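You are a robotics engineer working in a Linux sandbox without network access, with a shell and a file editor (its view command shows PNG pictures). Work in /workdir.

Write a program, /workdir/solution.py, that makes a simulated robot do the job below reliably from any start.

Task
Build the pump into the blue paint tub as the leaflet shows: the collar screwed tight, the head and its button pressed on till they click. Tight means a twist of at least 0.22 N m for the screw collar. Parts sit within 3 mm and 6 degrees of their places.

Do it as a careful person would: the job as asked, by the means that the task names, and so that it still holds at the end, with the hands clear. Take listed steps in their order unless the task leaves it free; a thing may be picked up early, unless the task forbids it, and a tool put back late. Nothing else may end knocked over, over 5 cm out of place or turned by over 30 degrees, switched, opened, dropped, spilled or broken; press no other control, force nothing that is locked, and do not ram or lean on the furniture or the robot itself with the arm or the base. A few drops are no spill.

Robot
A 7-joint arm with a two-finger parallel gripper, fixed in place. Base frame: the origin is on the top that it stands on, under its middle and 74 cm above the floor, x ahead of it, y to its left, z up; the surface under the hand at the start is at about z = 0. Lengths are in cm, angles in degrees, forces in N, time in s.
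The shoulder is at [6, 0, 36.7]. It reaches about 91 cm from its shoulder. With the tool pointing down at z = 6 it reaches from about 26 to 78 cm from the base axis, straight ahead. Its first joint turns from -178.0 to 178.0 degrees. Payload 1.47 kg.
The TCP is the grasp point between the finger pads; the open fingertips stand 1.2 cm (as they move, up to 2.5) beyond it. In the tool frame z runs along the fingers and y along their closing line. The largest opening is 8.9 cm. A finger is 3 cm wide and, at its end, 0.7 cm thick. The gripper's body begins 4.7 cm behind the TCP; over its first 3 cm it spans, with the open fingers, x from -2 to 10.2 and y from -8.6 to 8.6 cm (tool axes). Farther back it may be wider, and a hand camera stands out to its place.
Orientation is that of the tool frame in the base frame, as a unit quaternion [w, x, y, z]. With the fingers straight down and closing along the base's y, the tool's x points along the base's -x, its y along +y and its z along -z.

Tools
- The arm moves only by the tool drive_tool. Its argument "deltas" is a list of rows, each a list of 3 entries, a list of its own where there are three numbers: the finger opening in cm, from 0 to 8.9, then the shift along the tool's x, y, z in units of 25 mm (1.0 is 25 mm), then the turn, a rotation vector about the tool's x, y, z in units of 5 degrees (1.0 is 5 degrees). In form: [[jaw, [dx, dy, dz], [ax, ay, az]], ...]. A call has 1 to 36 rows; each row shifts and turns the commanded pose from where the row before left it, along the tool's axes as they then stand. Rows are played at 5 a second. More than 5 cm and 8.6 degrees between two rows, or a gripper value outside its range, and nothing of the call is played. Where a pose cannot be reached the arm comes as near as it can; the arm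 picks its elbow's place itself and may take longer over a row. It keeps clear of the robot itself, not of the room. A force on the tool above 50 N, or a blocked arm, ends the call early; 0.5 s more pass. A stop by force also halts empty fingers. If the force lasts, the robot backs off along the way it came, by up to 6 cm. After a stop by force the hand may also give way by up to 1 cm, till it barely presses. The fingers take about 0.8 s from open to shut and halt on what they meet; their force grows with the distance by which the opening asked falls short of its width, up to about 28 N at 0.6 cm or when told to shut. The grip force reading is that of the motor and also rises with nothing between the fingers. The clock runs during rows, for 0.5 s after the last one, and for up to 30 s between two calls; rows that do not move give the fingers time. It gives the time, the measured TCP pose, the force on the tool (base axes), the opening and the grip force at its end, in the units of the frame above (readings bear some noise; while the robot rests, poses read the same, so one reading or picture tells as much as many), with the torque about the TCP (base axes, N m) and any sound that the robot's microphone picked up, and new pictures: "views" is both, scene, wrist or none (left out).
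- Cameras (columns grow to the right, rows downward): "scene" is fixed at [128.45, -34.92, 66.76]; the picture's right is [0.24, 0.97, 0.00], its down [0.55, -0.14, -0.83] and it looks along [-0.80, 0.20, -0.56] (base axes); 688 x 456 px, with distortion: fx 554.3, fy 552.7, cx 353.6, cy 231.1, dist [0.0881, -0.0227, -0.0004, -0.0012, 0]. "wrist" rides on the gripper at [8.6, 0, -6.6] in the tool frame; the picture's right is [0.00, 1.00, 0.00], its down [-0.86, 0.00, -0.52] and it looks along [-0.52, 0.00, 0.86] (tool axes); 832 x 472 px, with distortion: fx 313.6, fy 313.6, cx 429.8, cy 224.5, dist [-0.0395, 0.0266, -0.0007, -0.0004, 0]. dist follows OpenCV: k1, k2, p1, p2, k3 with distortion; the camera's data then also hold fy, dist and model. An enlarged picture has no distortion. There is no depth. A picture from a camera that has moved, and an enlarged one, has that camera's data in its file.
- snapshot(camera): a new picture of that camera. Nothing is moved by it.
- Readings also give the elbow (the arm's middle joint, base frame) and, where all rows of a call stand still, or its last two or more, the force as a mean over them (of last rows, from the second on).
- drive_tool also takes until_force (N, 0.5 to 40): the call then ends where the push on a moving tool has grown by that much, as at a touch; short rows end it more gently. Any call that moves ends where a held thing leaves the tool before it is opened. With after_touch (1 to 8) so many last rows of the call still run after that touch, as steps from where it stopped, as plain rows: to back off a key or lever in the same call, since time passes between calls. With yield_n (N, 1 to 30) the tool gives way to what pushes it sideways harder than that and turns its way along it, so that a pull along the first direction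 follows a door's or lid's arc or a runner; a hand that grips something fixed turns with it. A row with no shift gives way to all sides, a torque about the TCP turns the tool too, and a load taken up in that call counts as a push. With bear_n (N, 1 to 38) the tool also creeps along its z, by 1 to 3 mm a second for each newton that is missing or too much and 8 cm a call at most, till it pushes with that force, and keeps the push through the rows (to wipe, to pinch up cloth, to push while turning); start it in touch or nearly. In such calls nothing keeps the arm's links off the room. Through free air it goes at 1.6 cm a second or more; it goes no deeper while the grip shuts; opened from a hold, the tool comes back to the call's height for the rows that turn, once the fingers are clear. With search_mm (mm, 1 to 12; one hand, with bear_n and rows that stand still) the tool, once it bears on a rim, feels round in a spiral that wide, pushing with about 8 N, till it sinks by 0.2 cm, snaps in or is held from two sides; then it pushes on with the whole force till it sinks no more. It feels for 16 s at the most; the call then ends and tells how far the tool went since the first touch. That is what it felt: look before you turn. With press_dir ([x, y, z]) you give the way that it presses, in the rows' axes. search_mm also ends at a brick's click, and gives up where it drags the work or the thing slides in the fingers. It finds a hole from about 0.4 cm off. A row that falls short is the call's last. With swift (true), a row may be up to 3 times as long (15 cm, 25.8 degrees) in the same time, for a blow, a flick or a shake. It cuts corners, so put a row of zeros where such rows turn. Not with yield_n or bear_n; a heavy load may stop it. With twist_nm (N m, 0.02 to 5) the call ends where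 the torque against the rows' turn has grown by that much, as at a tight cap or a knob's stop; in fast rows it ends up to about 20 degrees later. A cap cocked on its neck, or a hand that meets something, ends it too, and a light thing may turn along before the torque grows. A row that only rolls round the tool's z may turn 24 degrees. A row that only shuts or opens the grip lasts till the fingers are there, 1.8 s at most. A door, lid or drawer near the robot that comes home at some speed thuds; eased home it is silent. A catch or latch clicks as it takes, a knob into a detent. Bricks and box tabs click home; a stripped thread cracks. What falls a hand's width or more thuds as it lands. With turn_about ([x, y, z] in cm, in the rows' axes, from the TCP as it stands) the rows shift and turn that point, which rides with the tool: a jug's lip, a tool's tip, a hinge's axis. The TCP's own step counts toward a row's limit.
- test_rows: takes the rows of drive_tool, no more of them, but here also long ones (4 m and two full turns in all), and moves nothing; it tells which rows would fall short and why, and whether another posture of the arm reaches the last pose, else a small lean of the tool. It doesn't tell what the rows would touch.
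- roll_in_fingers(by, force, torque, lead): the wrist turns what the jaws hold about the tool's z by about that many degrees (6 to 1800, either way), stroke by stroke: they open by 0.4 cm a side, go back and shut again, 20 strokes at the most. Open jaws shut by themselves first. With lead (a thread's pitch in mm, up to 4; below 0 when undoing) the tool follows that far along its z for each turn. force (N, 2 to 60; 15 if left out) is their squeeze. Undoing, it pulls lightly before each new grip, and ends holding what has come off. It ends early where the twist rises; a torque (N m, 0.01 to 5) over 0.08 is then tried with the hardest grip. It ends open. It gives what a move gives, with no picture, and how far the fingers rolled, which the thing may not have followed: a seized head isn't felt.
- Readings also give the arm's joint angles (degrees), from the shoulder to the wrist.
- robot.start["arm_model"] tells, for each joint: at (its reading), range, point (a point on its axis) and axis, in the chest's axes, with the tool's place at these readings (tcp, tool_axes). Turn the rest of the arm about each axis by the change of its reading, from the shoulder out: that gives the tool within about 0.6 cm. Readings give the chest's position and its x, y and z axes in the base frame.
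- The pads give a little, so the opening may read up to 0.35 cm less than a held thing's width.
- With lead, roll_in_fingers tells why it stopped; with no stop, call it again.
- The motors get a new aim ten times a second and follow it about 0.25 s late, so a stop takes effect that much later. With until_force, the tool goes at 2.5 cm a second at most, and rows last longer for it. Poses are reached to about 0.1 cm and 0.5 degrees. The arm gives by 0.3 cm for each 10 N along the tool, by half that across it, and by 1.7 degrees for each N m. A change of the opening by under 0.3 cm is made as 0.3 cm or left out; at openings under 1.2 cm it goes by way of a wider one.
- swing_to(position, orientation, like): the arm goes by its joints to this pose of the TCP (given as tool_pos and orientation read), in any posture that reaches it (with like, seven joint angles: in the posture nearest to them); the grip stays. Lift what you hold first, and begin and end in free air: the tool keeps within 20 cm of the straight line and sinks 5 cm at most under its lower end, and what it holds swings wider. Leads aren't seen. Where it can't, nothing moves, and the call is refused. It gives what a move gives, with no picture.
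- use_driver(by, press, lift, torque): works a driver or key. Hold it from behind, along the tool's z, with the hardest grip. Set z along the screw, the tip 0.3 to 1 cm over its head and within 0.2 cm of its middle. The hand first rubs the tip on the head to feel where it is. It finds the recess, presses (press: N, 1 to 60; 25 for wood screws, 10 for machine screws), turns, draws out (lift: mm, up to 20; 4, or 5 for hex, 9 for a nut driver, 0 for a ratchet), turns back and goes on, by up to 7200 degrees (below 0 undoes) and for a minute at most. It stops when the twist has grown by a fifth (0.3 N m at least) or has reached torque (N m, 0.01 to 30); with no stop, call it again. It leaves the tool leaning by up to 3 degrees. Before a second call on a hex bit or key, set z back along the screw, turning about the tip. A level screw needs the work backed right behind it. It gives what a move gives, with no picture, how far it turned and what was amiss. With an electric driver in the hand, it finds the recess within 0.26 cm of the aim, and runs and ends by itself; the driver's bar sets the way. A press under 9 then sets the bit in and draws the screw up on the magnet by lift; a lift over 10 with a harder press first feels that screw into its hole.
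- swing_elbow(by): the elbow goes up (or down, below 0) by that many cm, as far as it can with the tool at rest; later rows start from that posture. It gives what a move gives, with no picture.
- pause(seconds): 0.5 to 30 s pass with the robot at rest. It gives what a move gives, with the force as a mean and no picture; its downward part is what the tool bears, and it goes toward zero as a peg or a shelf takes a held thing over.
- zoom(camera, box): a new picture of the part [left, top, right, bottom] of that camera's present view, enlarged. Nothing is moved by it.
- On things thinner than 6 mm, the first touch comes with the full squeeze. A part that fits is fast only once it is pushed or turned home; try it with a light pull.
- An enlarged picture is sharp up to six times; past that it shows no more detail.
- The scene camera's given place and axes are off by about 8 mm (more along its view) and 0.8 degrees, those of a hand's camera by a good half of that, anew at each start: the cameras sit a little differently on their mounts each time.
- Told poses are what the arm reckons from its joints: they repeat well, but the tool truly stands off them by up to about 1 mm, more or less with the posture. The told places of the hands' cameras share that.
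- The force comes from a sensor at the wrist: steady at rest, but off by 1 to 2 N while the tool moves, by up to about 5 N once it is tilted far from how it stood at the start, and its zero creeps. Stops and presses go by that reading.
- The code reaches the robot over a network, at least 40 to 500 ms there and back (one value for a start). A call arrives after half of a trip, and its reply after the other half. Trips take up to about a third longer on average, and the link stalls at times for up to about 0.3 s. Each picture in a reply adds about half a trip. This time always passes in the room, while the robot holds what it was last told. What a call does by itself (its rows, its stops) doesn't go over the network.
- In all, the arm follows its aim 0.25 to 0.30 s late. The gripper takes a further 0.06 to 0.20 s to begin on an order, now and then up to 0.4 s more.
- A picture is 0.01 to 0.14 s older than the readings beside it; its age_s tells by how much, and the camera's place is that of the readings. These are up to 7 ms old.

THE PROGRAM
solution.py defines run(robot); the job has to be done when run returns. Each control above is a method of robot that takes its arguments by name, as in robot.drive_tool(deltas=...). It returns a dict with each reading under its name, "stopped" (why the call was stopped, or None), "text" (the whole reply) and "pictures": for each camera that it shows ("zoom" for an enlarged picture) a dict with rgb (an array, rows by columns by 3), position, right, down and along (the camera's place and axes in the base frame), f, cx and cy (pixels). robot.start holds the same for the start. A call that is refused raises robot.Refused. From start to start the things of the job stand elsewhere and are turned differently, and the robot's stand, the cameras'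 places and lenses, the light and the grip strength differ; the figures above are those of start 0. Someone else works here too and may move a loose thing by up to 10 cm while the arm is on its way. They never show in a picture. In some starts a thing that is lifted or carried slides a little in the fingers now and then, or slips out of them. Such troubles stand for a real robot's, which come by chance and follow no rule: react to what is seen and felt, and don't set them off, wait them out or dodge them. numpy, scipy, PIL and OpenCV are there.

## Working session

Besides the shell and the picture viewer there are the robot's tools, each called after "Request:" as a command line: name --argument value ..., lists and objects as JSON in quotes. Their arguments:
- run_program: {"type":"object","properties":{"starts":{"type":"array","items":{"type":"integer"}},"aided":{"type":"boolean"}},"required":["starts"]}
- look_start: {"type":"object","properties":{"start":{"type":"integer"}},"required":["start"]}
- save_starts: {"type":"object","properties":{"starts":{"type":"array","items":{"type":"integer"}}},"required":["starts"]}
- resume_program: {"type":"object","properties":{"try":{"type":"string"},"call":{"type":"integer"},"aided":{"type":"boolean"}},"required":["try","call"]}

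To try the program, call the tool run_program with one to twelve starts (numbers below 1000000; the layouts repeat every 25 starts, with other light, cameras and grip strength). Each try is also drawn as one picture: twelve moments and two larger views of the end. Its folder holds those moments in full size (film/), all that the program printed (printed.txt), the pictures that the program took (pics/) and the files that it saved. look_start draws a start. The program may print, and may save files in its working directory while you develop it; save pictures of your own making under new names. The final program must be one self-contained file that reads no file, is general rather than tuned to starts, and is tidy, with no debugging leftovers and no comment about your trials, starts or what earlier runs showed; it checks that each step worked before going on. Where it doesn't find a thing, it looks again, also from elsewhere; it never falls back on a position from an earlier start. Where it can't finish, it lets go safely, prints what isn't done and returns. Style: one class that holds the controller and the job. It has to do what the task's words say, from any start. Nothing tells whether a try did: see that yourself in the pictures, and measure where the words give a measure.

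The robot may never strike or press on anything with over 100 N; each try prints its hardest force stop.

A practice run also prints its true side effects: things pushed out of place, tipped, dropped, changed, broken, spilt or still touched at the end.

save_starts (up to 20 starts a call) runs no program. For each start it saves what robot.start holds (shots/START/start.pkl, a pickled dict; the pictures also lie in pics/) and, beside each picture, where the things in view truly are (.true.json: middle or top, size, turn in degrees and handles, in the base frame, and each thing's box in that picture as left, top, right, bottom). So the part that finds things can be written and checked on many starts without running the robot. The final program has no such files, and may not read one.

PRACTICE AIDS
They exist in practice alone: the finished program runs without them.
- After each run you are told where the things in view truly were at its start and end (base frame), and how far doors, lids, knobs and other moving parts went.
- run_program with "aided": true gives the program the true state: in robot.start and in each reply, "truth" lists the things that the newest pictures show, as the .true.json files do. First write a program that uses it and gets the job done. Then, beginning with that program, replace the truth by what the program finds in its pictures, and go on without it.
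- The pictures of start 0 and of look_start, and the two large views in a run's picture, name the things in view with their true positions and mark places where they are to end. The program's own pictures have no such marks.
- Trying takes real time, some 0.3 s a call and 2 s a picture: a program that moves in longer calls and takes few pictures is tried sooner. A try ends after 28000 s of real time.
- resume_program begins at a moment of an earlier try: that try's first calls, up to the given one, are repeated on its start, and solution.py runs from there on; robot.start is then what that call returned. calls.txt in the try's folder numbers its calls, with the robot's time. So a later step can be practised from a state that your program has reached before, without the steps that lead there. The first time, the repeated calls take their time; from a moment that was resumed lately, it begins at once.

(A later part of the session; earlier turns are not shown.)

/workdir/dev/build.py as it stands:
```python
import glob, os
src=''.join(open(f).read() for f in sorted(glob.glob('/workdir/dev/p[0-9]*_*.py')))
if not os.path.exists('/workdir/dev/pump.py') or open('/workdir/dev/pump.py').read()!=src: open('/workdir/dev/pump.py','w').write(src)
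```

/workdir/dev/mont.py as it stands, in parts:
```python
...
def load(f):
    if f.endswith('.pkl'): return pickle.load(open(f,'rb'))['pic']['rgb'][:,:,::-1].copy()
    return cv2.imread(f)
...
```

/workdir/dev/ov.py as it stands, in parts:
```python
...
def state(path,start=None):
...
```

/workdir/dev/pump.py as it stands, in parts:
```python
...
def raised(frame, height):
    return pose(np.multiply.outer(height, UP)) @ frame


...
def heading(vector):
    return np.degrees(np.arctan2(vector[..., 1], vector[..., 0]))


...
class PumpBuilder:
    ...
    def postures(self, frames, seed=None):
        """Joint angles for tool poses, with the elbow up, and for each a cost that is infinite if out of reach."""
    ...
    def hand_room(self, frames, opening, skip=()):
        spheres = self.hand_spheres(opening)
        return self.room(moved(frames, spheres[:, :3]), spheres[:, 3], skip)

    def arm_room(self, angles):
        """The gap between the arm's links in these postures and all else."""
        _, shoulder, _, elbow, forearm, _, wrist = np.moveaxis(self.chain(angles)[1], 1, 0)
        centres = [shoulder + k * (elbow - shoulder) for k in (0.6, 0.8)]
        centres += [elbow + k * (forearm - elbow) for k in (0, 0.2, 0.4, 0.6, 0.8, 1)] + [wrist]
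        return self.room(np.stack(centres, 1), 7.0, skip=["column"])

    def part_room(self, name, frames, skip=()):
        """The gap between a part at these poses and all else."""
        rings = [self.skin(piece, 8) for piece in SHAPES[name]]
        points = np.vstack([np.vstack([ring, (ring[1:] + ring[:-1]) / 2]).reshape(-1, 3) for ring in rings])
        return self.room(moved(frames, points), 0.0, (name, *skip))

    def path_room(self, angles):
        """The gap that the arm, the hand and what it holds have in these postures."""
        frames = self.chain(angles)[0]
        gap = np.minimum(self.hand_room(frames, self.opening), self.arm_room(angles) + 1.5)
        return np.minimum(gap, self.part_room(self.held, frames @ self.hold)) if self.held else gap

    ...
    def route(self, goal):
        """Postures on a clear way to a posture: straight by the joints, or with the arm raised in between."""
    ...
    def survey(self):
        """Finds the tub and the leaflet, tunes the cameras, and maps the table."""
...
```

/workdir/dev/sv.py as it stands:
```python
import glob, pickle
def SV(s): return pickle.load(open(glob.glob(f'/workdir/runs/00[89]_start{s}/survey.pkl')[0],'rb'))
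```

```bash
cd /workdir/runs; sed -n 1,32p 017_start32/log.txt | cut -c1-220; echo ...; sed -n 118,150p 017_start32/log.txt | cut -c1-220; echo ======; sed -n 1,36p 017_start34/log.txt | cut -c1-220
```

```text
[16|23|26|v1] tuned [0.97 0.68 0.84 0.79 0.92]
[37|51|156|v1] survey 6 views; mounts [ 0.27  0.53  0.05  0.14  0.02 -0.68] [-0.03  0.14 -1.68  0.03 -0.65  0.65]
    tub err [-0.14 -0.01  0.14] lean 0/0
[37|51|156|v2] == barrel
   stack ['scene'] [-0. -0.] 0.84 err [-0.14 -0.02  0.14] 
[46|93|196|v3] locate barrel 1.29 ['0.88@85'] [34.49 37.77  0.93] err [-0.13 -0.04  0.08] lean 85/85
   plan barrel direct lean 80 [ 0.    1.56 11.76] 0.3s
[50|100|203|v5] pick barrel sup 0.78 d 0.16 err [-0.21 -0.18  0.08] lean 84/85 tool lean 5
   stack ['scene'] [-0. -0.] 0.84 err [-0.14 -0.02  0.14] 
   stack ['wrist', 'scene'] [0. 0.] 0.00 err [-0.14 -0.01  0.14] 
   stack ['scene'] [0. 0.] 0.57 err [-0.14 -0.01  0.14] 
   stack ['wrist', 'scene'] [0. 0.] 0.00 err [-0.14 -0.01  0.14] 
   stack ['scene'] [0. 0.] 0.58 err [-0.14 -0.01  0.14] 
   stack ['wrist', 'scene'] [0. 0.] 0.00 err [-0.14 -0.01  0.14] 
   stack ['scene'] [0. 0.] 0.57 err [-0.14 -0.01  0.14] 
   stack ['wrist', 'scene'] [0. 0.] 0.00 err [-0.14 -0.01  0.14] 
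[83|130|245|v10] !! setback: the barrel could not be lined up with the tub
[90|147|263|v10] == barrel
   stack ['scene'] [-0.   -0.01] 0.73 err [-0.14 -0.02  0.14] 
[97|157|279|v11] locate barrel 1.09 ['0.57@91', '0.57@91', '0.19@86'] [69.    0.43  2.36] err [-0.06  0.48  0.68] lean 91/91
   plan barrel direct lean 60 [ 0.    0.98 10.94] 0.5s
[101|164|287|v13] pick barrel sup 0.57 d 0.44 err [-0.07  0.13  0.42] lean 89/91 tool lean 31
   stack ['scene'] [-0.   -0.01] 0.84 err [-0.14 -0.02  0.14] 
   stack ['wrist', 'scene'] [0.   0.01] 0.65 err [-0.14 -0.    0.14] 
[117|184|315|v14] held barrel sup ['0.76', '0.00'] err [ 0.39 -0.37  0.22] lean 2/1 slid [-0.26 -0.03 -0.14] [ 0.5 -1.2 -0.8] | tub err [-0.14 -0.    0.14] lean 0/0
   entry [0. 0.] z 14.18 [0.  0.1 0.1] None
 19.62/3 19.50/3 19.42/4 19.22/4 19.08/2 18.97/1 18.77/0   lowered z 7.14 want 7.10 [ 2.6 -2.7  2. ] None
[137|208|350|v15] seated barrel 0.98 [0.16 0.06 1.68] err [0.11 0.01 0.13] lean 0/0
[137|208|350|v16] == ball
   stack ['scene'] [ 0.01 -0.  ] 0.63 err [-0.13 -0.    0.14] 
[145|217|361|v17] locate ball 0.79 ['0.85@0', '0.85@0'] [24.67 32.06  0.14] err [-0.03 -0.04  0.09] lean 0/0
   plan ball direct lean 10 [-0.   -0.74  2.78] 0.5s
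...
[527|753|1299|v58] seated head 0.86 [-0.03  0.05 19.72] err [-0.15  0.05  0.09] lean 1/0 yaw 0.1
[529|753|1301|v59] seated head 0.87 [-0.02  0.04 19.73] err [-0.14  0.04  0.09] lean 1/0 yaw 0.1
[529|753|1301|v60] == button
   stack ['scene'] [-0.04 -0.03] 0.75 err [-0.15  0.08  0.14] 
[536|763|1313|v61] locate button 1.40 ['0.79@0', '0.42@180'] [24.77 20.61  0.08] err [-0.13  0.01  0.03] lean 0/0
   plan button direct lean 20 [-0.28 -0.28  3.64] 0.4s
[540|768|1319|v63] pick button sup 0.88 d 0.09 err [-0.09 -0.01  0.12] lean 0/0 tool lean 20
   stack ['scene'] [-0.04 -0.03] 0.77 err [-0.15  0.07  0.14] 
   stack ['wrist', 'scene'] [-0.02 -0.01] 0.79 err [-0.13  0.09  0.14] 
[559|788|1346|v64] held button sup ['0.75', '0.20'] err [0.03 0.02 0.25] lean 1/1 slid [ 0.01 -0.09 -0.11] [-0.1  0.   0. ] | head err [-0.14  0.03  0.11] lean 0/0 yaw 0.1
 26.51/3 26.48/5 26.48/6 26.47/10 26.45/12 26.44/14   entry [0. 0.] z 22.86 [-1.3 -0.2 13.9] None
   lowered z 22.86 want 22.71 [-1.3 -0.2 13.9] None
[579|811|1420|v65] seated button 0.78 [ 0.1  -0.08 22.99] err [ 0.07 -0.09  0.34] lean 0/1
   NOT SEATED 22.5
   stack ['scene'] [-0.03 -0.02] 0.76 err [-0.16  0.07  0.14] 
[585|814|1427|v66] seated button 0.82 [ 0.1  -0.07 22.99] err [ 0.07 -0.08  0.34] lean 0/1
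   NOT SEATED 22.5
   stack ['scene'] [-0.03 -0.02] 0.75 err [-0.16  0.07  0.14] 
[591|818|1434|v67] seated button 0.89 [ 0.16 -0.17 23.06] err [ 0.14 -0.17  0.41] lean 0/1
   NOT SEATED 22.5
[591|818|1434|v68] !! setback: the button is not seen in its place
[591|818|1434|v68] == button
   stack ['scene'] [-0.03 -0.02] 0.71 err [-0.16  0.07  0.14] 
[594|818|1438|v69] seated button 0.91 [ 0.16 -0.17 23.05] err [ 0.14 -0.17  0.4 ] lean 0/1
   NOT SEATED 22.5
   stack ['scene'] [-0.03 -0.02] 0.71 err [-0.16  0.07  0.14] 
[600|822|1444|v70] seated button 0.66 [-0.08  0.07 22.81] err [-0.08  0.07  0.16] lean 2/1
 26.71/3 26.71/4 26.71/8 26.68/9 26.68/11 26.68/13 26.67/15 26.66/16 26.65/18 26.64/20 26.62/21 26.60/22   heard snap drive_tool
 26.54/25[631|859|1589|v71] seated button 0.90 [-0.03  0.07 22.68] err [-0.16  0.06  0.13] lean 1/0
   stack ['scene'] [-0.01 -0.01] 0.73 err [-0.14  0.08  0.14] 
[641|871|1605|v72] label -12.3 err -0.2
[644|875|1611|v72] spout sup 0.87 off -0.4 err [-0.19 -0.02  0.22] lean 1/0 yaw 0.2
[644|875|1611|v73] !! DONE
======
[17|30|31|v1] tuned [0.97 0.78 0.91 0.78 0.97]
[39|64|157|v1] survey 6 views; mounts [-0.06  0.44 -0.83  0.02  0.59 -0.3 ] [ 0.2  -0.24 -0.87 -0.15 -0.79  0.82]
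    tub err [ 0.   -0.03  0.06] lean 0/0
[39|64|157|v2] == barrel
   stack ['scene'] [-0.  0.] 0.81 err [ 0.   -0.03  0.06] 
[47|108|199|v3] locate barrel 1.30 ['0.90@85', '0.27@84'] [38.27  7.28  0.9 ] err [-0.04  0.07  0.04] lean 85/85
   plan barrel direct lean 80 [ 0.    1.66 11.71] 0.4s
[51|120|211|v5] pick barrel sup 0.88 d 0.03 err [-0.06  0.04  0.02] lean 85/85 tool lean 5
   stack ['scene'] [-0. -0.] 0.78 err [ 0.   -0.04  0.06] 
   stack ['wrist', 'scene'] [0. 0.] 0.00 err [ 0.   -0.03  0.06] 
   stack ['scene'] [0. 0.] 0.00 err [ 0.   -0.03  0.06] 
   stack ['wrist'] [0.01 0.02] 0.79 err [ 0.01 -0.02  0.06] 
   stack ['wrist', 'scene'] [0. 0.] 0.00 err [ 0.01 -0.02  0.06] 
   stack ['scene'] [0.14 0.15] 0.00 err [0.14 0.13 0.06] lea
   stack ['wrist'] [ 0.02 -0.04] 0.76 err [ 0.02 -0.06  0.06] 
   stack ['wrist', 'scene'] [0. 0.] 0.00 err [ 0.02 -0.06  0.06] 
   stack ['scene'] [0. 0.] 0.00 err [ 0.02 -0.06  0.06] 
   stack ['wrist'] [-0.04  0.01] 0.79 err [-0.01 -0.05  0.06] 
   stack ['wrist', 'scene'] [0. 0.] 0.00 err [-0.01 -0.05  0.06] 
[107|199|327|v13] !! setback: the barrel could not be lined up with the tub
[114|219|349|v13] == barrel
   stack ['scene'] [0.01 0.02] 0.79 err [ 0.   -0.04  0.06] 
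[121|230|363|v14] locate barrel 1.29 ['0.88@85', '0.31@93'] [53.38  0.01  0.87] err [-0.04  0.03  0.03] lean 85/85
   plan barrel direct lean 80 [ 0.    0.86 11.61] 0.6s
[125|238|371|v16] pick barrel sup 0.84 d 0.05 err [0.   0.05 0.02] lean 85/85 tool lean 4
   stack ['scene'] [0.01 0.02] 0.80 err [ 0.   -0.03  0.06] 
   stack ['wrist', 'scene'] [0.07 0.09] 0.38 err [0.06 0.04 0.06] lea
[143|264|396|v18] held barrel sup ['0.90', '0.66'] err [-0.04  0.02  0.13] lean 1/0 slid [0.06 0.01 0.05] [-0.  -0.4 -0.2] | tub err [0.06 0.04 0.06] lean 0/0
   entry [0. 0.] z 14.18 [ 0.3 -0.2 -0.1] None
   lowered z 5.51 want 5.50 [ 0.2 -0.1 -0.2] None
[156|285|415|v19] seated barrel 0.95 [-0.08  0.06  1.64] err [0.01 0.07 0.09] lean 0/0
[156|285|415|v20] == ball
   stack ['scene'] [-0.1  -0.03] 0.18 err [-0.04  0.01  0.06] 
   stack ['wrist'] [-0.05 -0.07] 0.70 err [ 0.01 -0.04  0.06] 
[166|300|427|v22] locate ball 0.86 ['0.68@0'] [39.9  22.38 -0.04] err [-0.   -0.02 -0.09] lean 0/58
   plan ball direct lean 0 [-0.95 -0.55  2.7 ] 0.5s
```

```bash
cd /workdir/runs; sed -n 36,70p 017_start44/log.txt | cut -c1-220; echo ...; sed -n 98,122p 017_start44/log.txt | cut -c1-220; echo =====; sed -n 1,45p 017_start10/log.txt | cut -c1-200
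```

```text
[149|215|337|v19] held spring sup ['0.78', '0.77'] err [-0.09  0.16  0.05] lean 0/2 slid [ 0.11  0.01 -0.06] [-0.3 -0.2 -0.1] | barrel err [-0.01  0.03  0.05] lean 0/0
   entry [0. 0.] z 14.65 [-0.2  0.   0. ] None
   lowered z 14.18 want 14.16 [-0.3 -0.1  0. ] None
[163|231|355|v20] bore spring sup 0.97 share 0.24
[163|231|355|v21] == piston
   stack ['scene'] [0.11 0.02] 0.63 err [-0.06  0.06  0.08] 
[170|239|368|v22] locate piston 1.37 ['0.90@0', '0.47@92', '0.36@91'] [59.42 23.27  0.  ] err [-0.08  0.07 -0.05] lean 0/0
   plan piston direct lean 0 [0.  0.  6.5] 0.5s
[174|246|374|v24] pick piston sup 0.93 d 0.04 err [-0.05  0.04 -0.03] lean 0/0 tool lean 0
   stack ['scene'] [0.11 0.02] 0.65 err [-0.06  0.06  0.08] 
   STOPPED swing_to the held thing left the tool; the commanded pose is now the measured one [55.93, 23.25, 18.98] [1.1, 2.5, 4.5]
[186|261|389|v25] !! setback: the arm was stopped on its way (the held thing left the tool; the commanded pose is now the measured one)
[187|262|390|v25] == piston
   stack ['scene'] [0.11 0.02] 0.62 err [-0.06  0.06  0.08] 
[190|262|393|v26] seated piston 0.12 [ 0.35  0.2  12.68] err [-14.06  -2.5   12.63] lean 1/0
   NOT SEATED 12.5
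   stack ['scene'] [0.11 0.02] 0.62 err [-0.06  0.05  0.08] 
[196|266|399|v27] seated piston 0.19 [ 0.14 -0.01 12.34] err [-14.12  -2.84  12.29] lean 2/0
   NOT SEATED 12.5
   stack ['scene'] [0.11 0.02] 0.63 err [-0.06  0.06  0.08] 
[202|270|404|v28] seated piston 0.16 [ 0.37  0.21 12.59] err [-14.    -2.49  12.54] lean 1/0
   NOT SEATED 12.5
[208|278|412|v29] locate piston 1.27 ['0.90@0', '0.48@91', '0.38@91'] [58.23 23.54  0.04] err [-0.07  0.04 -0.01] lean 0/0
   plan piston direct lean 0 [0.  0.  6.5] 0.6s
[212|284|417|v31] pick piston sup 0.95 d 0.03 err [-0.06  0.02  0.01] lean 0/0 tool lean 0
   stack ['scene'] [0.09 0.01] 0.66 err [-0.08  0.05  0.08] 
   stack ['wrist', 'scene'] [ 0.05 -0.03] 0.71 err [-0.11  0.    0.08] 
[229|302|434|v32] held piston sup ['0.71', '0.75'] err [-0.27  0.21  0.11] lean 4/1 slid [-0.3  -0.07  0.28] [-0.5  4.4  0. ] | barrel err [0.05 0.08 0.07] lean 0/0
   stack ['wrist', 'scene'] [0.   0.03] 0.74 err [-0.11  0.04  0.08] 
[233|305|438|v33] held piston sup ['0.61', '0.64'] err [-0.12  0.18  0.01] lean 3/5 slid [ 0.05 -0.04  0.13] [-0.4 -3.   0. ] | barrel err [0.04 0.12 0.06] lean 0/0
   entry [0. 0.] z 14.64 [0.  0.5 0. ] None
   lowered z 12.51 want 12.50 [-0.1  0.1  0.5] None
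[245|317|456|v34] seated piston 0.94 [ 0.23 -0.06 12.57] err [0.03 0.09 0.02] lean 0/0
[245|317|456|v35] == bush
   stack ['scene'] [ 0.07 -0.01] 0.76 err [-0.04  0.03  0.08] 
...
   STOPPED roll_in_fingers the twist at the wrist rose to the torque asked for [44.12, 20.65, 17.0] [-0.3, 0.4, 0.0]
   rolled 81.0 3 the twist at the wri [44.12, 20.65, 17.0] 85.5
   tw 0.04/0   tw 0.03/5   tw 0.30/8   tw 0.38/11[389|571|907|v48] seated collar 0.94 [ 0.04  0.02 13.68] err [-0.06  0.1   0.08] lean 0/0
[389|571|907|v49] == sleeve
   stack ['scene'] [-0.01  0.  ] 0.79 err [-0.11  0.08  0.08] 
[397|581|919|v50] locate sleeve 1.15 ['0.96@0', '0.38@90', '0.37@89'] [58.43 19.    0.02] err [-0.07  0.1   0.02] lean 0/0
   plan sleeve direct lean 0 [0. 0. 3.] 0.6s
[401|588|927|v52] pick sleeve sup 0.96 d 0.02 err [-0.07  0.09  0.04] lean 0/0 tool lean 0
   STOPPED drive_tool stopped in row 5: the held thing left the tool; the commanded pose is now the measured one [58.4, 19.05, 9.09] [-0.2, 0.2, 0.2]
[411|602|939|v53] !! setback: the sleeve slipped in the fingers or out of them
[412|603|941|v53] == sleeve
   stack ['scene'] [-0.  0.] 0.78 err [-0.1   0.09  0.08] 
[419|612|952|v54] locate sleeve 1.37 ['0.83@0', '0.29@87', '0.28@92'] [66.52 19.62  0.82] err [0.02 0.12 0.02] lean 0/180
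   plan sleeve direct lean 0 [0. 0. 3.] 0.6s
[424|620|960|v56] pick sleeve sup 0.79 d 0.09 err [-0.02  0.03  0.03] lean 0/180 tool lean 0
   stack ['scene'] [-0.  0.] 0.71 err [-0.1   0.08  0.08] 
   stack ['wrist', 'scene'] [-0.   -0.01] 0.90 err [-0.1   0.08  0.08] 
[443|642|984|v57] held sleeve sup ['0.68', '0.68'] err [-0.    0.06  0.06] lean 0/180 slid [-0.03 -0.07 -0.06] [-0.3 -0.4 -0. ] | piston err [-0.03  0.03  0.12] lean 0/0
   entry [0. 0.] z 20.28 [ 0.1 -0.2  0.2] None
   lowered z 16.67 want 16.60 [0.3 0.  0.2] stop
[456|657|1006|v58] seated sleeve 0.89 [ 0.12 -0.08 16.67] err [0.02 0.09 0.07] lean 0/180
[456|657|1006|v59] == head
   stack ['scene'] [-0.  0.] 0.78 err [-0.11  0.08  0.08] 
[465|668|1019|v60] label 54.2 err 0.2
[471|676|1033|v60] locate head 1.34 ['0.88@3', '0.26@6', '0.25@3'] [66.98 24.53  3.93] err [-0.09  0.01 -0.03] lean 3/3 yaw -0.4
=====
[17|26|29|v1] tuned [0.9  0.71 0.86 0.73 0.92]
   REFUSED swing_to it found no way there; nothing moved [-90. -54.  -2. 121.   7.  99. -30.] [-90. -59.  -0. 144.   8.  81. -30.] [  9. -24.  45.]
[43|67|156|v1] survey 5 views; mounts [ 0.52 -0.1   0.45 -0.    0.2  -0.02] [-0.35  0.87  0.66 -0.56 -0.23 -0.2 ]
    tub err [0.12 0.08 0.14] lean 0/0
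    spring err [-46.15  73.2   -0.94] lean 90/0
[43|67|156|v2] == barrel
   stack ['scene'] [ 0. -0.] 0.78 err [0.13 0.08 0.14] lea
[51|108|195|v3] locate barrel 1.36 ['0.88@79', '0.19@92'] [ 22.99 -15.39   0.55] err [0.17 0.06 0.06] lean 79/80
   plan barrel direct lean 60 [ 0.    1.18 11.29] 0.3s
[55|115|203|v5] pick barrel sup 0.79 d 0.09 err [ 0.18 -0.03  0.09] lean 79/80 tool lean 19
   stack ['scene'] [ 0. -0.] 0.77 err [0.12 0.08 0.14] lea
   stack ['wrist', 'scene'] [-0. -0.] 0.77 err [0.12 0.08 0.14] lea
[72|138|232|v6] held barrel sup ['0.92', '0.64'] err [ 0.13 -0.02  0.15] lean 1/0 slid [-0.01  0.01 -0.  ] [0.2 0.2 0.3] | tub err [0.12 0.08 0.14] lean 0/0
   entry [0. 0.] z 14.16 [ 0.2 -0.1  0.1] None
   lowered z 6.61 want 6.54 [ 0.1 -0.1  0. ] None
[84|154|253|v7] seated barrel 0.92 [-0.05 -0.03  1.72] err [ 0.16 -0.06  0.17] lean 1/0
[84|154|253|v8] == ball
   stack ['scene'] [-0.  0.] 0.63 err [0.12 0.09 0.14] lea
[91|165|264|v9] locate ball 0.95 ['0.84@0'] [29.28  5.68 -0.1 ] err [-0.02 -0.12 -0.15] lean 0/0
   plan ball direct lean 30 [-0.05  0.01  3.2 ] 0.5s
[95|171|270|v11] pick ball sup 0.79 d 0.22 err [ 0.07 -0.04  0.03] lean 0/0 tool lean 30
   stack ['scene'] [-0.02  0.  ] 0.71 err [0.1  0.08 0.14] lea
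   stack ['wrist', 'scene'] [-0.06  0.01] 0.61 err [0.06 0.09 0.14] lea
[112|192|297|v12] held ball sup ['0.77', '0.06'] err [0.09 0.22 0.09] lean 0/4 slid [-0.15  0.02  0.1 ] [-0. -0. -0.] | barrel err [ 0.15 -0.04  0.15] lean 0/0
   entry [0. 0.] z 15.40 [ 0.1  0.  -0.1] None
   lowered z 15.40 want 15.40 [ 0.1  0.  -0.1] None
[123|207|316|v13] bore ball sup 0.97 share 0.25
[123|207|316|v14] == spring
   stack ['scene'] [ 0.05 -0.05] 0.73 err [0.12 0.04 0.14] lea
[133|225|338|v15] locate spring 0.92 ['0.46@90', '0.40@90', '0.37@90'] [16.73 51.93  1.01] err [-57.41  69.43  -0.94] lean 90/0
[137|232|345|v16] locate spring 0.71 ['0.30@90', '0.30@91', '0.07@90'] [20.33 45.2   1.03] err [-54.4   64.2   -0.94] lean 90/0
[142|240|353|v17] locate spring 0.71 ['0.44@90', '0.42@91', '0.34@89'] [44.05 47.26  1.01] err [-30.65  63.48  -0.94] lean 90/0
[149|254|367|v18] NOWAY finite 0 from [ 64. -18.   2. 120.   5.  63. -15.] look_at
[156|267|381|v19] locate spring 0.60 ['0.42@90', '0.41@89', '0.39@90'] [45.35 45.97  1.01] err [-32.15  64.94  -0.94] lean 90/0
[180|309|414|v20] locate spring 1.02 ['0.79@0', '0.59@91', '0.51@90'] [ 76.37 -17.49   0.01] err [0.27 0.11 0.01] lean 0/0
   plan spring direct lean 10 [ 0.62 -0.17  4.34] 0.7s
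[184|318|421|v22] pick spring sup 0.69 d 0.33 err [-0.03 -0.02  0.05] lean 0/0 tool lean 10
   stack ['scene'] [ 0.05 -0.06] 0.73 err [0.11 0.03 0.14] lea
   stack ['wrist', 'scene'] [ 0.02 -0.07] 0.69 err [0.09 0.02 0.14] lea
[198|336|440|v23] held spring sup ['0.77', '0.51'] err [ 0.12  0.31 -0.03] lean 1/0 slid [-0.2   0.01  0.  ] [ 0.2 -0.6  0. ] | barrel err [0.13 0.01 0.13] lean 0/0
 19.47/3 19.21/1   entry [0. 0.] z 14.63 [0.  2.7 0.8] None
   lowered z 14.12 want 14.06 [0.  2.7 0.9] None
[215|358|471|v24] bore spring sup 0.97 share 0.23
[215|358|471|v25] == piston
   stack ['scene'] [ 0.04 -0.02] 0.73 err [ 0.12 -0.    0.14] 
```

```bash
cd /workdir/runs; ls 017_start32 | head -30; ls 017_start34 | head -40; cat ../dev/mont.py; python ../dev/mont.py 2 780 1 017_start32/v006_stack_0.jpg 017_start32/v006_stack_1.jpg 017_start34/v006_stack_0.jpg 017_start34/v006_stack_1.jpg
```

```text
calls.txt
film
film.png
log.txt
pics
printed.txt
solution.py
start.pkl
v001_survey.pkl
v002_begin_barrel.pkl
v003_loc_barrel.pkl
v003_loc_barrel_0.jpg
v004_plan_barrel.pkl
v005_pick_barrel.pkl
v005_pick_barrel_0.jpg
v006_stack.pkl
v006_stack_0.jpg
v006_stack_1.jpg
v007_stack.pkl
v007_stack_0.jpg
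v007_stack_1.jpg
v008_stack.pkl
v008_stack_0.jpg
v008_stack_1.jpg
v009_stack.pkl
v009_stack_0.jpg
v009_stack_1.jpg
v010_begin_barrel.pkl
v011_loc_barrel.pkl
v011_loc_barrel_0.jpg
calls.txt
film
film.png
log.txt
pics
printed.txt
solution.py
start.pkl
v001_survey.pkl
v002_begin_barrel.pkl
v003_loc_barrel.pkl
v003_loc_barrel_0.jpg
v004_plan_barrel.pkl
v005_pick_barrel.pkl
v005_pick_barrel_0.jpg
v006_stack.pkl
v006_stack_0.jpg
v006_stack_1.jpg
v007_stack.pkl
v007_stack_0.jpg
v008_stack.pkl
v008_stack_0.jpg
v008_stack_1.jpg
v009_stack.pkl
v009_stack_0.jpg
v010_stack.pkl
v010_stack_0.jpg
v010_stack_1.jpg
v011_stack.pkl
v011_stack_0.jpg
v012_stack.pkl
v012_stack_0.jpg
v012_stack_1.jpg
v013_begin_barrel.pkl
v014_loc_barrel.pkl
v014_loc_barrel_0.jpg
v015_plan_barrel.pkl
v016_pick_barrel.pkl
v016_pick_barrel_0.jpg
v017_stack.pkl
import sys, cv2, numpy as np, pickle, os
def load(f):
    if f.endswith('.pkl'): return pickle.load(open(f,'rb'))['pic']['rgb'][:,:,::-1].copy()
    return cv2.imread(f)
def mont(fs,cols=3,w=520,crop=1.0,out='/workdir/viz/a.png',label=True):
    ims=[]
    for f in fs:
        im=load(f) if isinstance(f,str) else f
        H,W=im.shape[:2]; c=int(W*(1-crop)/2); im=im[:,c:W-c]
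        im=cv2.resize(im,(w,int(round(im.shape[0]*w/im.shape[1]))),interpolation=cv2.INTER_AREA)
        if label and isinstance(f,str): cv2.putText(im,os.path.basename(f)[:-4],(4,14),0,.5,(0,255,255),1)
        ims.append(im)
    h=max(i.shape[0] for i in ims); ims=[cv2.copyMakeBorder(i,0,h-i.shape[0],0,0,0) for i in ims]
    while len(ims)%cols: ims.append(np.zeros_like(ims[0]))
    cv2.imwrite(out,np.vstack([np.hstack(ims[i:i+cols]) for i in range(0,len(ims),cols)]))
if __name__=='__main__': mont(sys.argv[4:],int(sys.argv[1]),int(sys.argv[2]),float(sys.argv[3]))
```

View /workdir/viz/a.png

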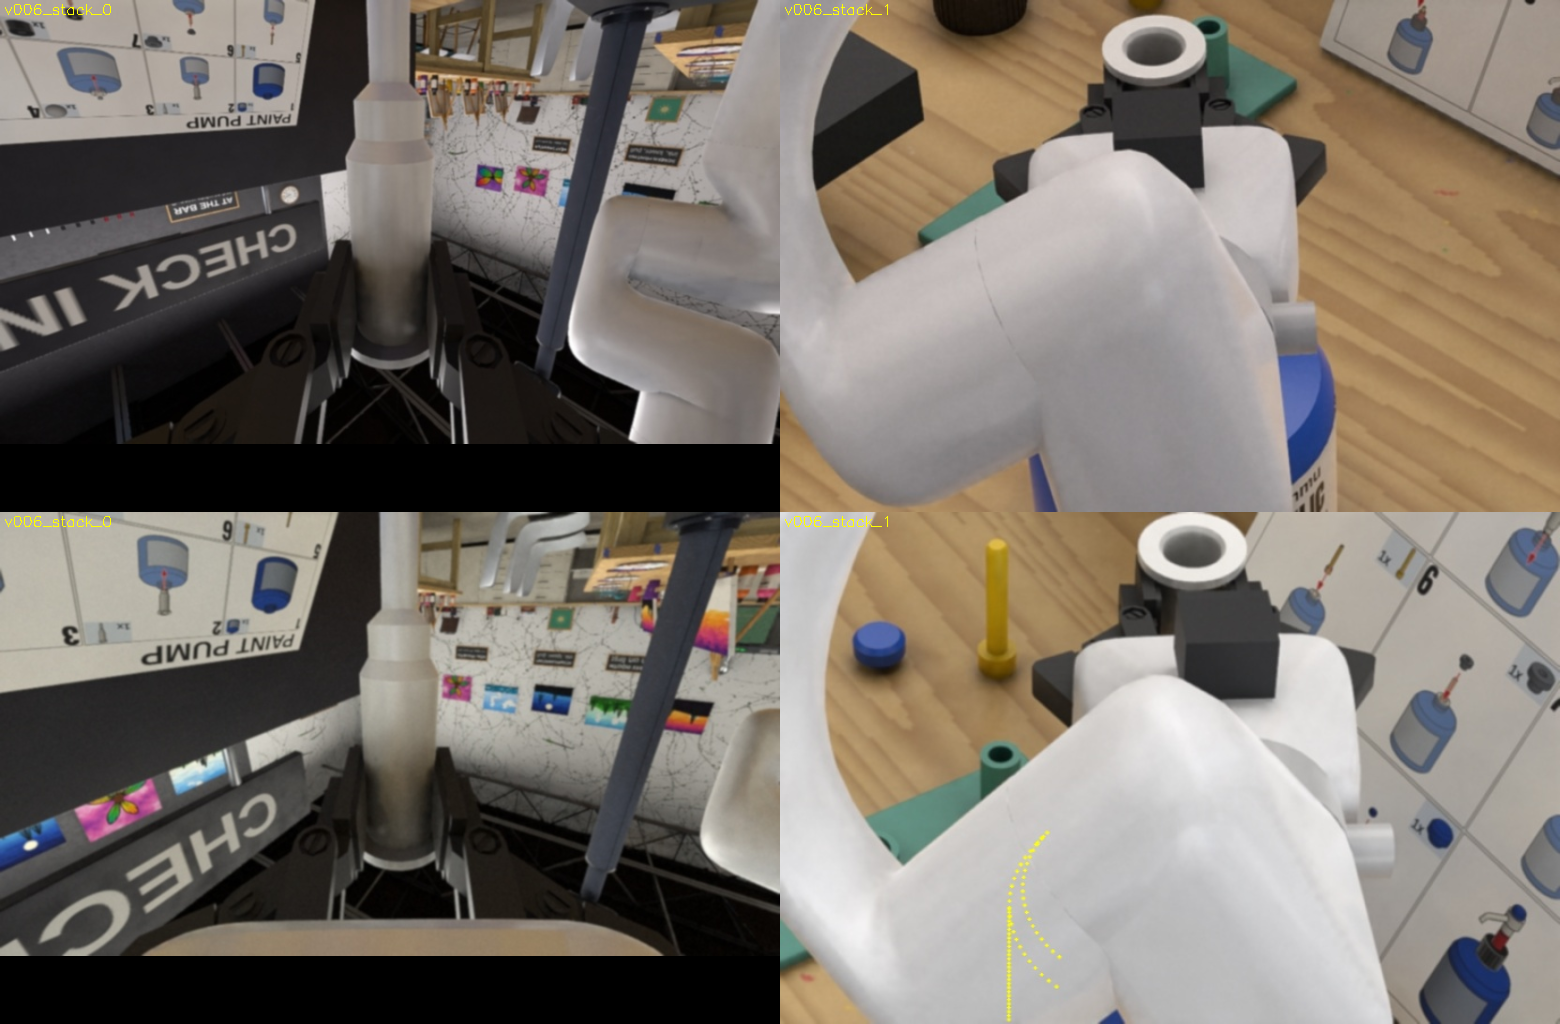

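```bash
cd /workdir/runs; grep -l MOVED */log.txt */printed.txt 2>/dev/null; grep -h MOVED */log.txt */printed.txt | head; python ../dev/mont.py 3 520 1 017_start10/v015_loc_spring_0.jpg 017_start10/v016_loc_spring_0.jpg 017_start10/v017_loc_spring_0.jpg 017_start10/v019_loc_spring_0.jpg 017_start10/v020_loc_spring_0.jpg 017_start10/pics/000_scene.png; ls 017_start10/pics | head -5
```

```text
000_scene.json
000_scene.png
000_wrist.json
000_wrist.png
001_zoom.json
```

View /workdir/viz/a.png

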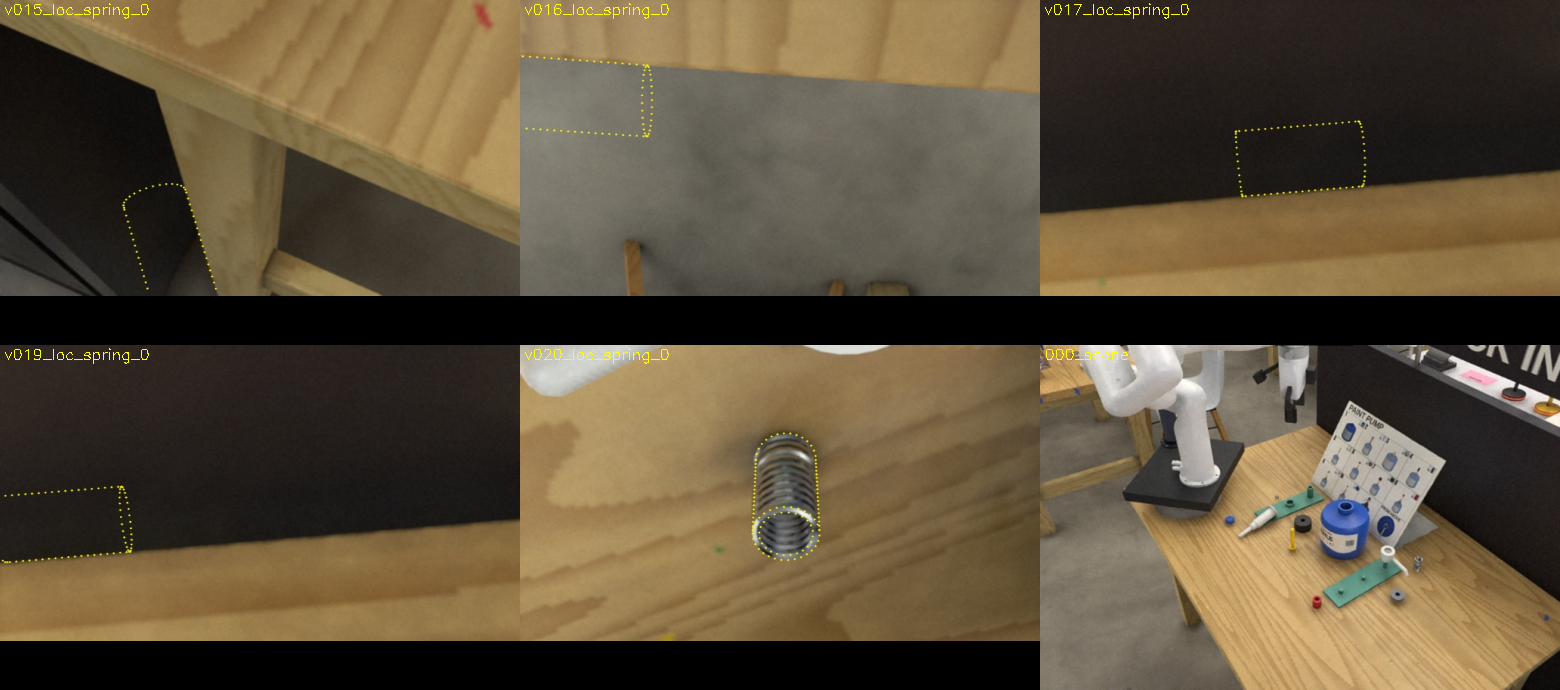

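```bash
cd /workdir/dev; cat > t22.py <<'E'
from ov import *
b,V,T=state('/workdir/runs/017_start28/v006_noway.pkl')
f,a,c=pickle.load(open('/workdir/runs/017_start28/v006_noway_goals.pkl','rb'))
b.reading={'gripper_width':2.8}
print(b.angles.round(), b.opening, b.held, b.tool[:3,3], b.things['leaflet'][:3,3], heading(b.things['leaflet'][:3,0]), b.things['tub'][:3,3])
print('room here',b.path_room(b.angles[None]))
for i in np.argsort(c)[:18]:
    t=time.time(); r=b.route(a[i]); print(i,'%.2f'%c[i],a[i].round(),f[i][:3,3].round(),f[i][:3,2].round(1),f[i][2,0].round(1),b.path_room(a[i][None]).round(2),None if r is None else len(r),'%.1f'%(time.time()-t))
E
OMP_NUM_THREADS=1 python t22.py; grep -n "" ../runs/017_start28/calls.txt | sed -n 55,75p | cut -c1-200
```

```text
[ 71.  36.   2. 110.  -1.  40.   6.] 0.0 barrel [21.61 50.54  8.72] [50.06 57.6   0.  ] -1.2907629626348948e-15 [47.86 21.15 -0.03]
room here [0.76]
16 0.73 [   5.   55.    0.   65.   45.  128. -141.] [49. 21. 29.] [-0.9  0.5 -0.2] 1.0 [2.45] None 4.0
15 0.89 [   1.   44.    0.   85.   51.  115. -142.] [48. 21. 29.] [-0.7  0.7 -0.2] 1.0 [2.45] None 4.2
0 1.09 [ 51.  50.  -0.  74. -48. 122. 142.] [48. 22. 29.] [ 0.  -1.  -0.2] 1.0 [2.45] None 4.0
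14 1.09 [  -2.   34.    0.  102.   59.  104. -143.] [48. 20. 29.] [-0.5  0.9 -0.2] 1.0 [2.45] None 4.0
1 1.10 [ 54.  39.  -0.  93. -54. 110. 142.] [48. 22. 29.] [ 0.3 -1.  -0.2] 1.0 [2.45] None 3.9
2 1.17 [ 57.  30.   0. 109. -63.  99. 144.] [47. 22. 29.] [ 0.5 -0.9 -0.2] 1.0 [2.45] None 4.0
3 1.33 [ 58.  20.   0. 124. -74.  89. 146.] [47. 22. 29.] [ 0.7 -0.7 -0.2] 1.0 [2.45] None 4.0
13 1.36 [  -4.   24.   -0.  118.   69.   94. -144.] [48. 20. 29.] [-0.3  1.  -0.2] 1.0 [2.45] None 4.2
23 1.44 [ 47.  63.  -0.  51. -43. 136. 141.] [48. 22. 29.] [-0.3 -1.  -0.2] 1.0 [2.45] None 4.0
4 1.65 [ 57.  11.   0. 138. -87.  80. 148.] [47. 21. 29.] [ 0.9 -0.5 -0.2] 1.0 [2.45] None 4.3
12 1.75 [  -4.   15.   -0.  132.   81.   84. -147.] [48. 20. 29.] [-0.   1.  -0.2] 1.0 [2.45] None 4.3
5 2.30 [  53.    2.   -0.  149. -105.   71.  152.] [47. 21. 29.] [ 1.  -0.3 -0.2] 1.0 [2.45] None 4.2
11 2.32 [  -2.    6.    0.  144.   96.   75. -150.] [48. 20. 29.] [ 0.3  1.  -0.2] 1.0 [2.45] None 4.5
10 3.05 [   4.   -2.   -0.  154.  116.   66. -155.] [48. 20. 29.] [ 0.5  0.9 -0.2] 1.0 [2.45] None 4.6
6 3.15 [  45.   -5.    0.  157. -127.   61.  158.] [47. 21. 29.] [ 1.   0.  -0.2] 1.0 [2.45] None 4.7
8 3.30 [ 12.  27.  10. 162.  -7. -87.  -6.] [47. 21. 29.] [ 0.9  0.5 -0.2] 1.0 [2.48] None 4.3
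9 3.79 [  14.   -8.   -0.  160.  142.   57. -163.] [47. 21. 29.] [ 0.7  0.7 -0.2] 1.0 [2.45] None 4.9
7 4.53 [  43.  -10.   -8.  161. -156.   54.  167.] [47. 21. 29.] [ 1.   0.3 -0.2] 1.0 [2.44] None 4.8
55:55 110.2 s drive_tool
56:56 111.0 s drive_tool
57:57 112.1 s drive_tool
58:58 114.6 s drive_tool
59:59 115.5 s drive_tool
60:60 116.4 s drive_tool
61:61 117.3 s drive_tool
62:62 118.7 s drive_tool
63:63 120.4 s drive_tool
64:64 122.1 s drive_tool
65:65 122.3 s zoom
66:66 156.3 s drive_tool
67:67 159.3 s swing_to
68:68 160.4 s swing_to
69:69 161.6 s pause
70:70 165.1 s drive_tool
71:71 166.4 s drive_tool
72:72 168.1 s drive_tool
73:73 168.3 s zoom
74:74 170.9 s swing_to
75:75 172.1 s pause
```

```bash
cd /workdir/dev; cat >> t22.py <<'E'
goal=a[16]
print(b.tool.round(2))
fr=np.array([raised(b.tool,h) for h in range(0,40,3)])
A,cost=b.postures(fr,b.angles)
print(b.hand_room(fr,0).round(1)); print(b.arm_room(A).round(1)); print(b.part_room('barrel',fr@b.hold).round(1)); print(cost.round(1))
for n in b.things:
    if n!='barrel': print(n,b.hand_room(fr,0,[m for m in b.things if m!=n]).round(1))
E
sed -i 's/\[:18\]/[:0]/' t22.py; OMP_NUM_THREADS=1 python t22.py
```

```text
[ 71.  36.   2. 110.  -1.  40.   6.] 0.0 barrel [21.61 50.54  8.72] [50.06 57.6   0.  ] -1.2907629626348948e-15 [47.86 21.15 -0.03]
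room here [0.76]
[[ 0.4   0.92 -0.03 21.61]
 [ 0.92 -0.4  -0.07 50.54]
 [-0.08 -0.   -1.    8.72]
 [ 0.    0.    0.    1.  ]]
[0.7 0.2 0.2 0.7 1.6 2.8 4.  4.2 4.2 4.2 4.2 4.2 4.2 4.2]
[3.5 4.7 6.  7.3 7.8 7.7 7.7 7.7 7.7 7.8 7.8 7.8 7.7 7.7]
[4.2 4.6 5.3 6.  7.  8.  8.  8.  8.  8.  8.  8.  8.  8. ]
[0. 0. 0. 0. 0. 0. 0. 0. 0. 0. 0. 0. 0. 0.]
stand [6.2 8.  8.  8.  8.  8.  8.  8.  8.  8.  8.  8.  8.  8. ]
column [6.2 8.  8.  8.  8.  8.  8.  8.  8.  8.  8.  8.  8.  8. ]
tub [6.2 8.  8.  8.  8.  8.  8.  8.  8.  8.  8.  8.  8.  8. ]
leaflet [0.7 0.2 0.2 0.7 1.6 2.8 4.  5.4 7.  8.  8.  8.  8.  8. ]
wall [4.2 4.2 4.2 4.2 4.2 4.2 4.2 4.2 4.2 4.2 4.2 4.2 4.2 4.2]
well rack [6.2 8.  8.  8.  8.  8.  8.  8.  8.  8.  8.  8.  8.  8. ]
head [6.2 8.  8.  8.  8.  8.  8.  8.  8.  8.  8.  8.  8.  8. ]
peg rack [6.2 8.  8.  8.  8.  8.  8.  8.  8.  8.  8.  8.  8.  8. ]
collar [6.2 8.  8.  8.  8.  8.  8.  8.  8.  8.  8.  8.  8.  8. ]
bush [6.2 8.  8.  8.  8.  8.  8.  8.  8.  8.  8.  8.  8.  8. ]
piston [6.2 8.  8.  8.  8.  8.  8.  8.  8.  8.  8.  8.  8.  8. ]
sleeve [6.2 8.  8.  8.  8.  8.  8.  8.  8.  8.  8.  8.  8.  8. ]
button [6.2 8.  8.  8.  8.  8.  8.  8.  8.  8.  8.  8.  8.  8. ]
spring [5.8 7.9 8.  8.  8.  8.  8.  8.  8.  8.  8.  8.  8.  8. ]
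ball [6.2 8.  8.  8.  8.  8.  8.  8.  8.  8.  8.  8.  8.  8. ]
```

```bash
cd /workdir/dev; ls ../runs/017_start27 | head -12; cat > t23.py <<'E'
from ov import *
b,V,T=state('/workdir/runs/017_start27/v004_plan_barrel.pkl')
b.overviews=state('/workdir/runs/017_start27/v001_survey.pkl')[1]
b.reading={'gripper_width':8.8}
for n,F in b.things.items(): print(n,F[:3,3].round(1),F[:3,2].round(2),round(heading(F[:3,0])))
E
OMP_NUM_THREADS=1 python t23.py; python mont.py 2 780 1 ../runs/017_start27/pics/000_scene.png ../runs/017_start27/v003_loc_barrel_0.jpg
```

```text
calls.txt
film
film.png
log.txt
pics
printed.txt
solution.py
start.pkl
v001_survey.pkl
v002_begin_barrel.pkl
v003_loc_barrel.pkl
v003_loc_barrel_0.jpg
stand [0. 0. 0.] [0. 0. 1.] 0
column [0. 0. 0.] [0. 0. 1.] 0
tub [44.4 23.9 -0. ] [-0. -0.  1.] 0
leaflet [43.8 55.6 -0. ] [ 0. -0.  1.] 1
wall [43.8 55.6 -0. ] [ 0. -0.  1.] 1
well rack [23.1 30.8  0. ] [-0. -0.  1.] 0
head [68.  34.2  4.2] [ 0.07 -0.03  1.  ] -14
peg rack [66.1 26.3 -0. ] [-0. -0.  1.] -14
collar [19.1 11.1 -0. ] [ 0. -0.  1.] 0
bush [63.2 28.   0.8] [ 0. -0.  1.] 0
piston [37.3 36.5 -0. ] [0. 0. 1.] 0
sleeve [56.6 14.4 -0. ] [-0.  0.  1.] 0
button [13.5 45.7  0. ] [-0. -0.  1.] 0
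spring [51.4 37.4  0. ] [0. 0. 1.] 0
ball [31.3 19.2 -0. ] [-0.  0.  1.] 0
barrel [41.7 40.5  0.8] [0.99 0.05 0.1 ] 93
```

View /workdir/viz/a.png

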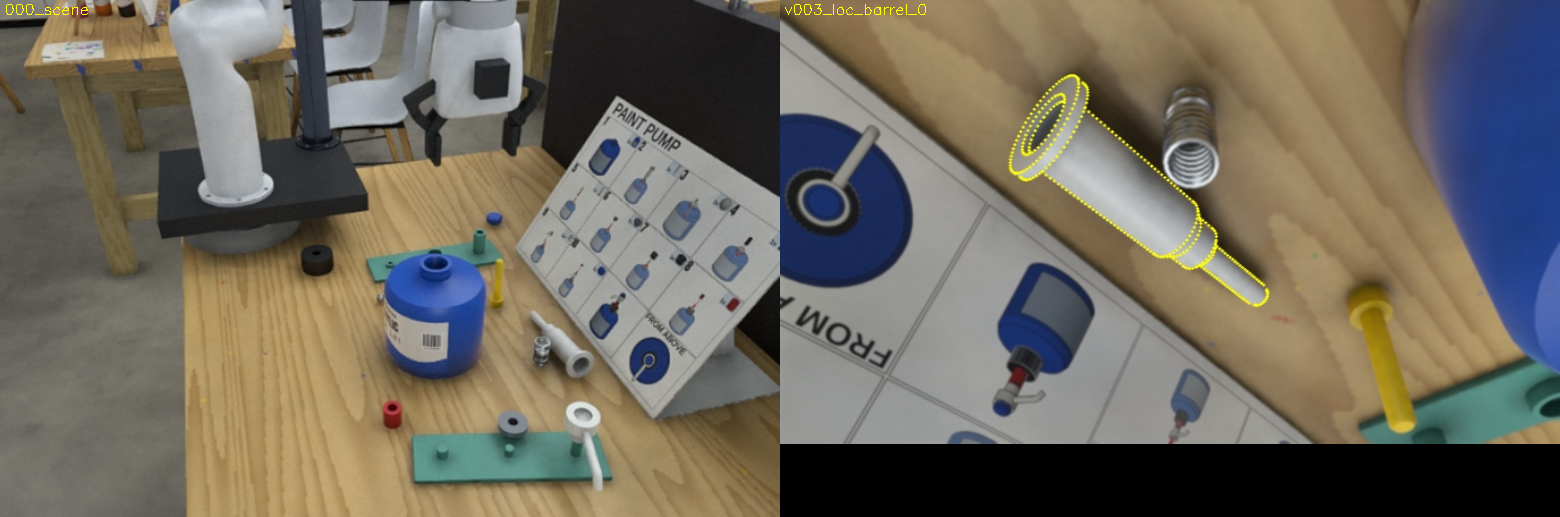

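```bash
cd /workdir/dev; cat t4.py; cat t19.py; cat > t24.py <<'E'
from ov import *
import json
for s in range(20):
    D=pickle.load(open(glob.glob(f'/workdir/runs/00[89]_start{s}/survey.pkl')[0],'rb'))
    if s==0: print(D.keys() if isinstance(D,dict) else type(D))
    break
E
python t24.py
```

```text
from ov import *
class R: pass
def setup(s):
    r=R(); r.start=pickle.load(open(f'/workdir/shots/{s}/start.pkl','rb'))
    b=PumpBuilder(r); d=SV(s)
    for k,t in d['truth'].items():
        if k in NAMES:
            n=NAMES[k]; F=tpose(t)
            b.things[n]=F if n not in STEPS or n=='head' else b.pointing(F[:3,3],F[:3,2])
    b.things['wall']=b.things['leaflet']
    return b
if __name__=='__main__':
  for s,n in ((13,'barrel'),(9,'barrel'),(17,'barrel'),(14,'piston')):
    b=setup(s)
    G,lean,merit=b.grips(n,np.arange(-20,91,10) if n=='barrel' else [0,10,20],GRIPS[n][2])
    F=b.things[n]@G; op=GRIPS[n][0]+1.6
    q,st=b.postures(F)
    for i in range(len(G))[::1 if n=='barrel' else 12]:
        sp=b.hand_spheres(op); c=moved(F[i],sp[:,:3])
        g={k:round(float((b.distance(b.shape_of(k),c)-sp[:,3]).min()),2) for k in b.things}
        print(s,lean[i],merit[i].round(2),G[i][:3,3],F[i][:3,3],q[i].round(),st[i].round(2),'table',(c[:,2]-sp[:,3]).min().round(2),{k:v for k,v in g.items() if v<1})
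from t4 import *
import sys
def sim(s):
    b=setup(s); out=[]; b.zoom_on=lambda *a: None
    b.free_spots_real=b.free_spots
    def spots():
        turns, reaches = grid(np.arange(-90, 91, 6.0), np.arange(34, 65, 5)); sp = reaches[:, None] * level(turns)
        gaps = {name: b.distance(b.shape_of(name), sp + 2 * UP) for name in b.things if name != b.held}
        room = np.min([gap - 8 * (name in ("tub", "leaflet", "wall", "stand")) for name, gap in gaps.items()], 0)
        far=np.linalg.norm(sp-b.things['tub'][:3,3],axis=1)
        return sp[np.argsort(-(np.minimum(room, 14)- 0.05 * abs(reaches - 48)-(far>45)*9))[:3]]
    b.free_spots=spots
    stat=[]
    def swing(stops,target):
        stat.append(len(stops)); b.angles=stops[-1]; b.tool=target
        if b.held: b.things[b.held]=b.tool@b.hold
        return True
    b.swing=swing
    b.label=heading(b.things['tub'][:3,0])-90; tub=b.things['tub'][:3,3]
    for n in STEPS:
        if n not in b.things: continue
        try:
            c=b.centre_of(n); b.look_at(c*[1,1,0],15,38,skip=STEPS); F=b.things.pop(n); b.look_at(c,3,20+b.middle(SHAPES[n])[1],32); b.things[n]=F
            pick,grip,ang,direct=b.plan(n); b.opening=GRIPS[n][0]+SPREAD
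            b.travel(raised(b.things[n]@pick,RISE),ang); b.held=n; b.hold=np.linalg.inv(grip); b.opening=0
            tag='%s%.0f'%(n[:3],180-lean_of(b.tool))
            if direct: b.travel_to_best(*b.ways_in(n,grip))
            else: b.travel_to_best(*b.ways_down(n,grip,spots())); tag+='R'
            out.append(tag)
        except Setback as e:
            out.append('**%s:%s**'%(n,e))
            if os.environ.get('DBG'): import traceback; traceback.print_exc(); print(b.angles.round(),b.path_room(b.angles[None]),b.tool[:3,3],ang.round(),b.path_room(ang[None]),b.arm_room(ang[None]),(b.things[n]@pick)[:3,3])
        b.held=None; b.opening=GRIPS[n][0]+SPREAD; b.things[n]=pose(tub+FASTENED.get(n,LEVELS[n][0])*UP)@spin(b.label); b.built.append(n)
        if n=='collar':
            fr=hand_frame(np.arange(0,360,15.),0,tub+17.9*UP); a,c=b.rate(fr,6.8,RISE,STEPS); b.travel_to_best(raised(fr,RISE),a,c+(a[:,6]/40)**2); out.append('j7 %.0f'%b.angles[6])
            b.look_at(tub+9*UP,20,45,0,skip=[*STEPS,'tub']); b.look_at(tub+9*UP,20,34,25,skip=[*STEPS,'tub'])
    print(s,*out,np.bincount(stat),flush=True)
for s in map(int,sys.argv[1:]): sim(s)
dict_keys(['views', 'truth'])
```

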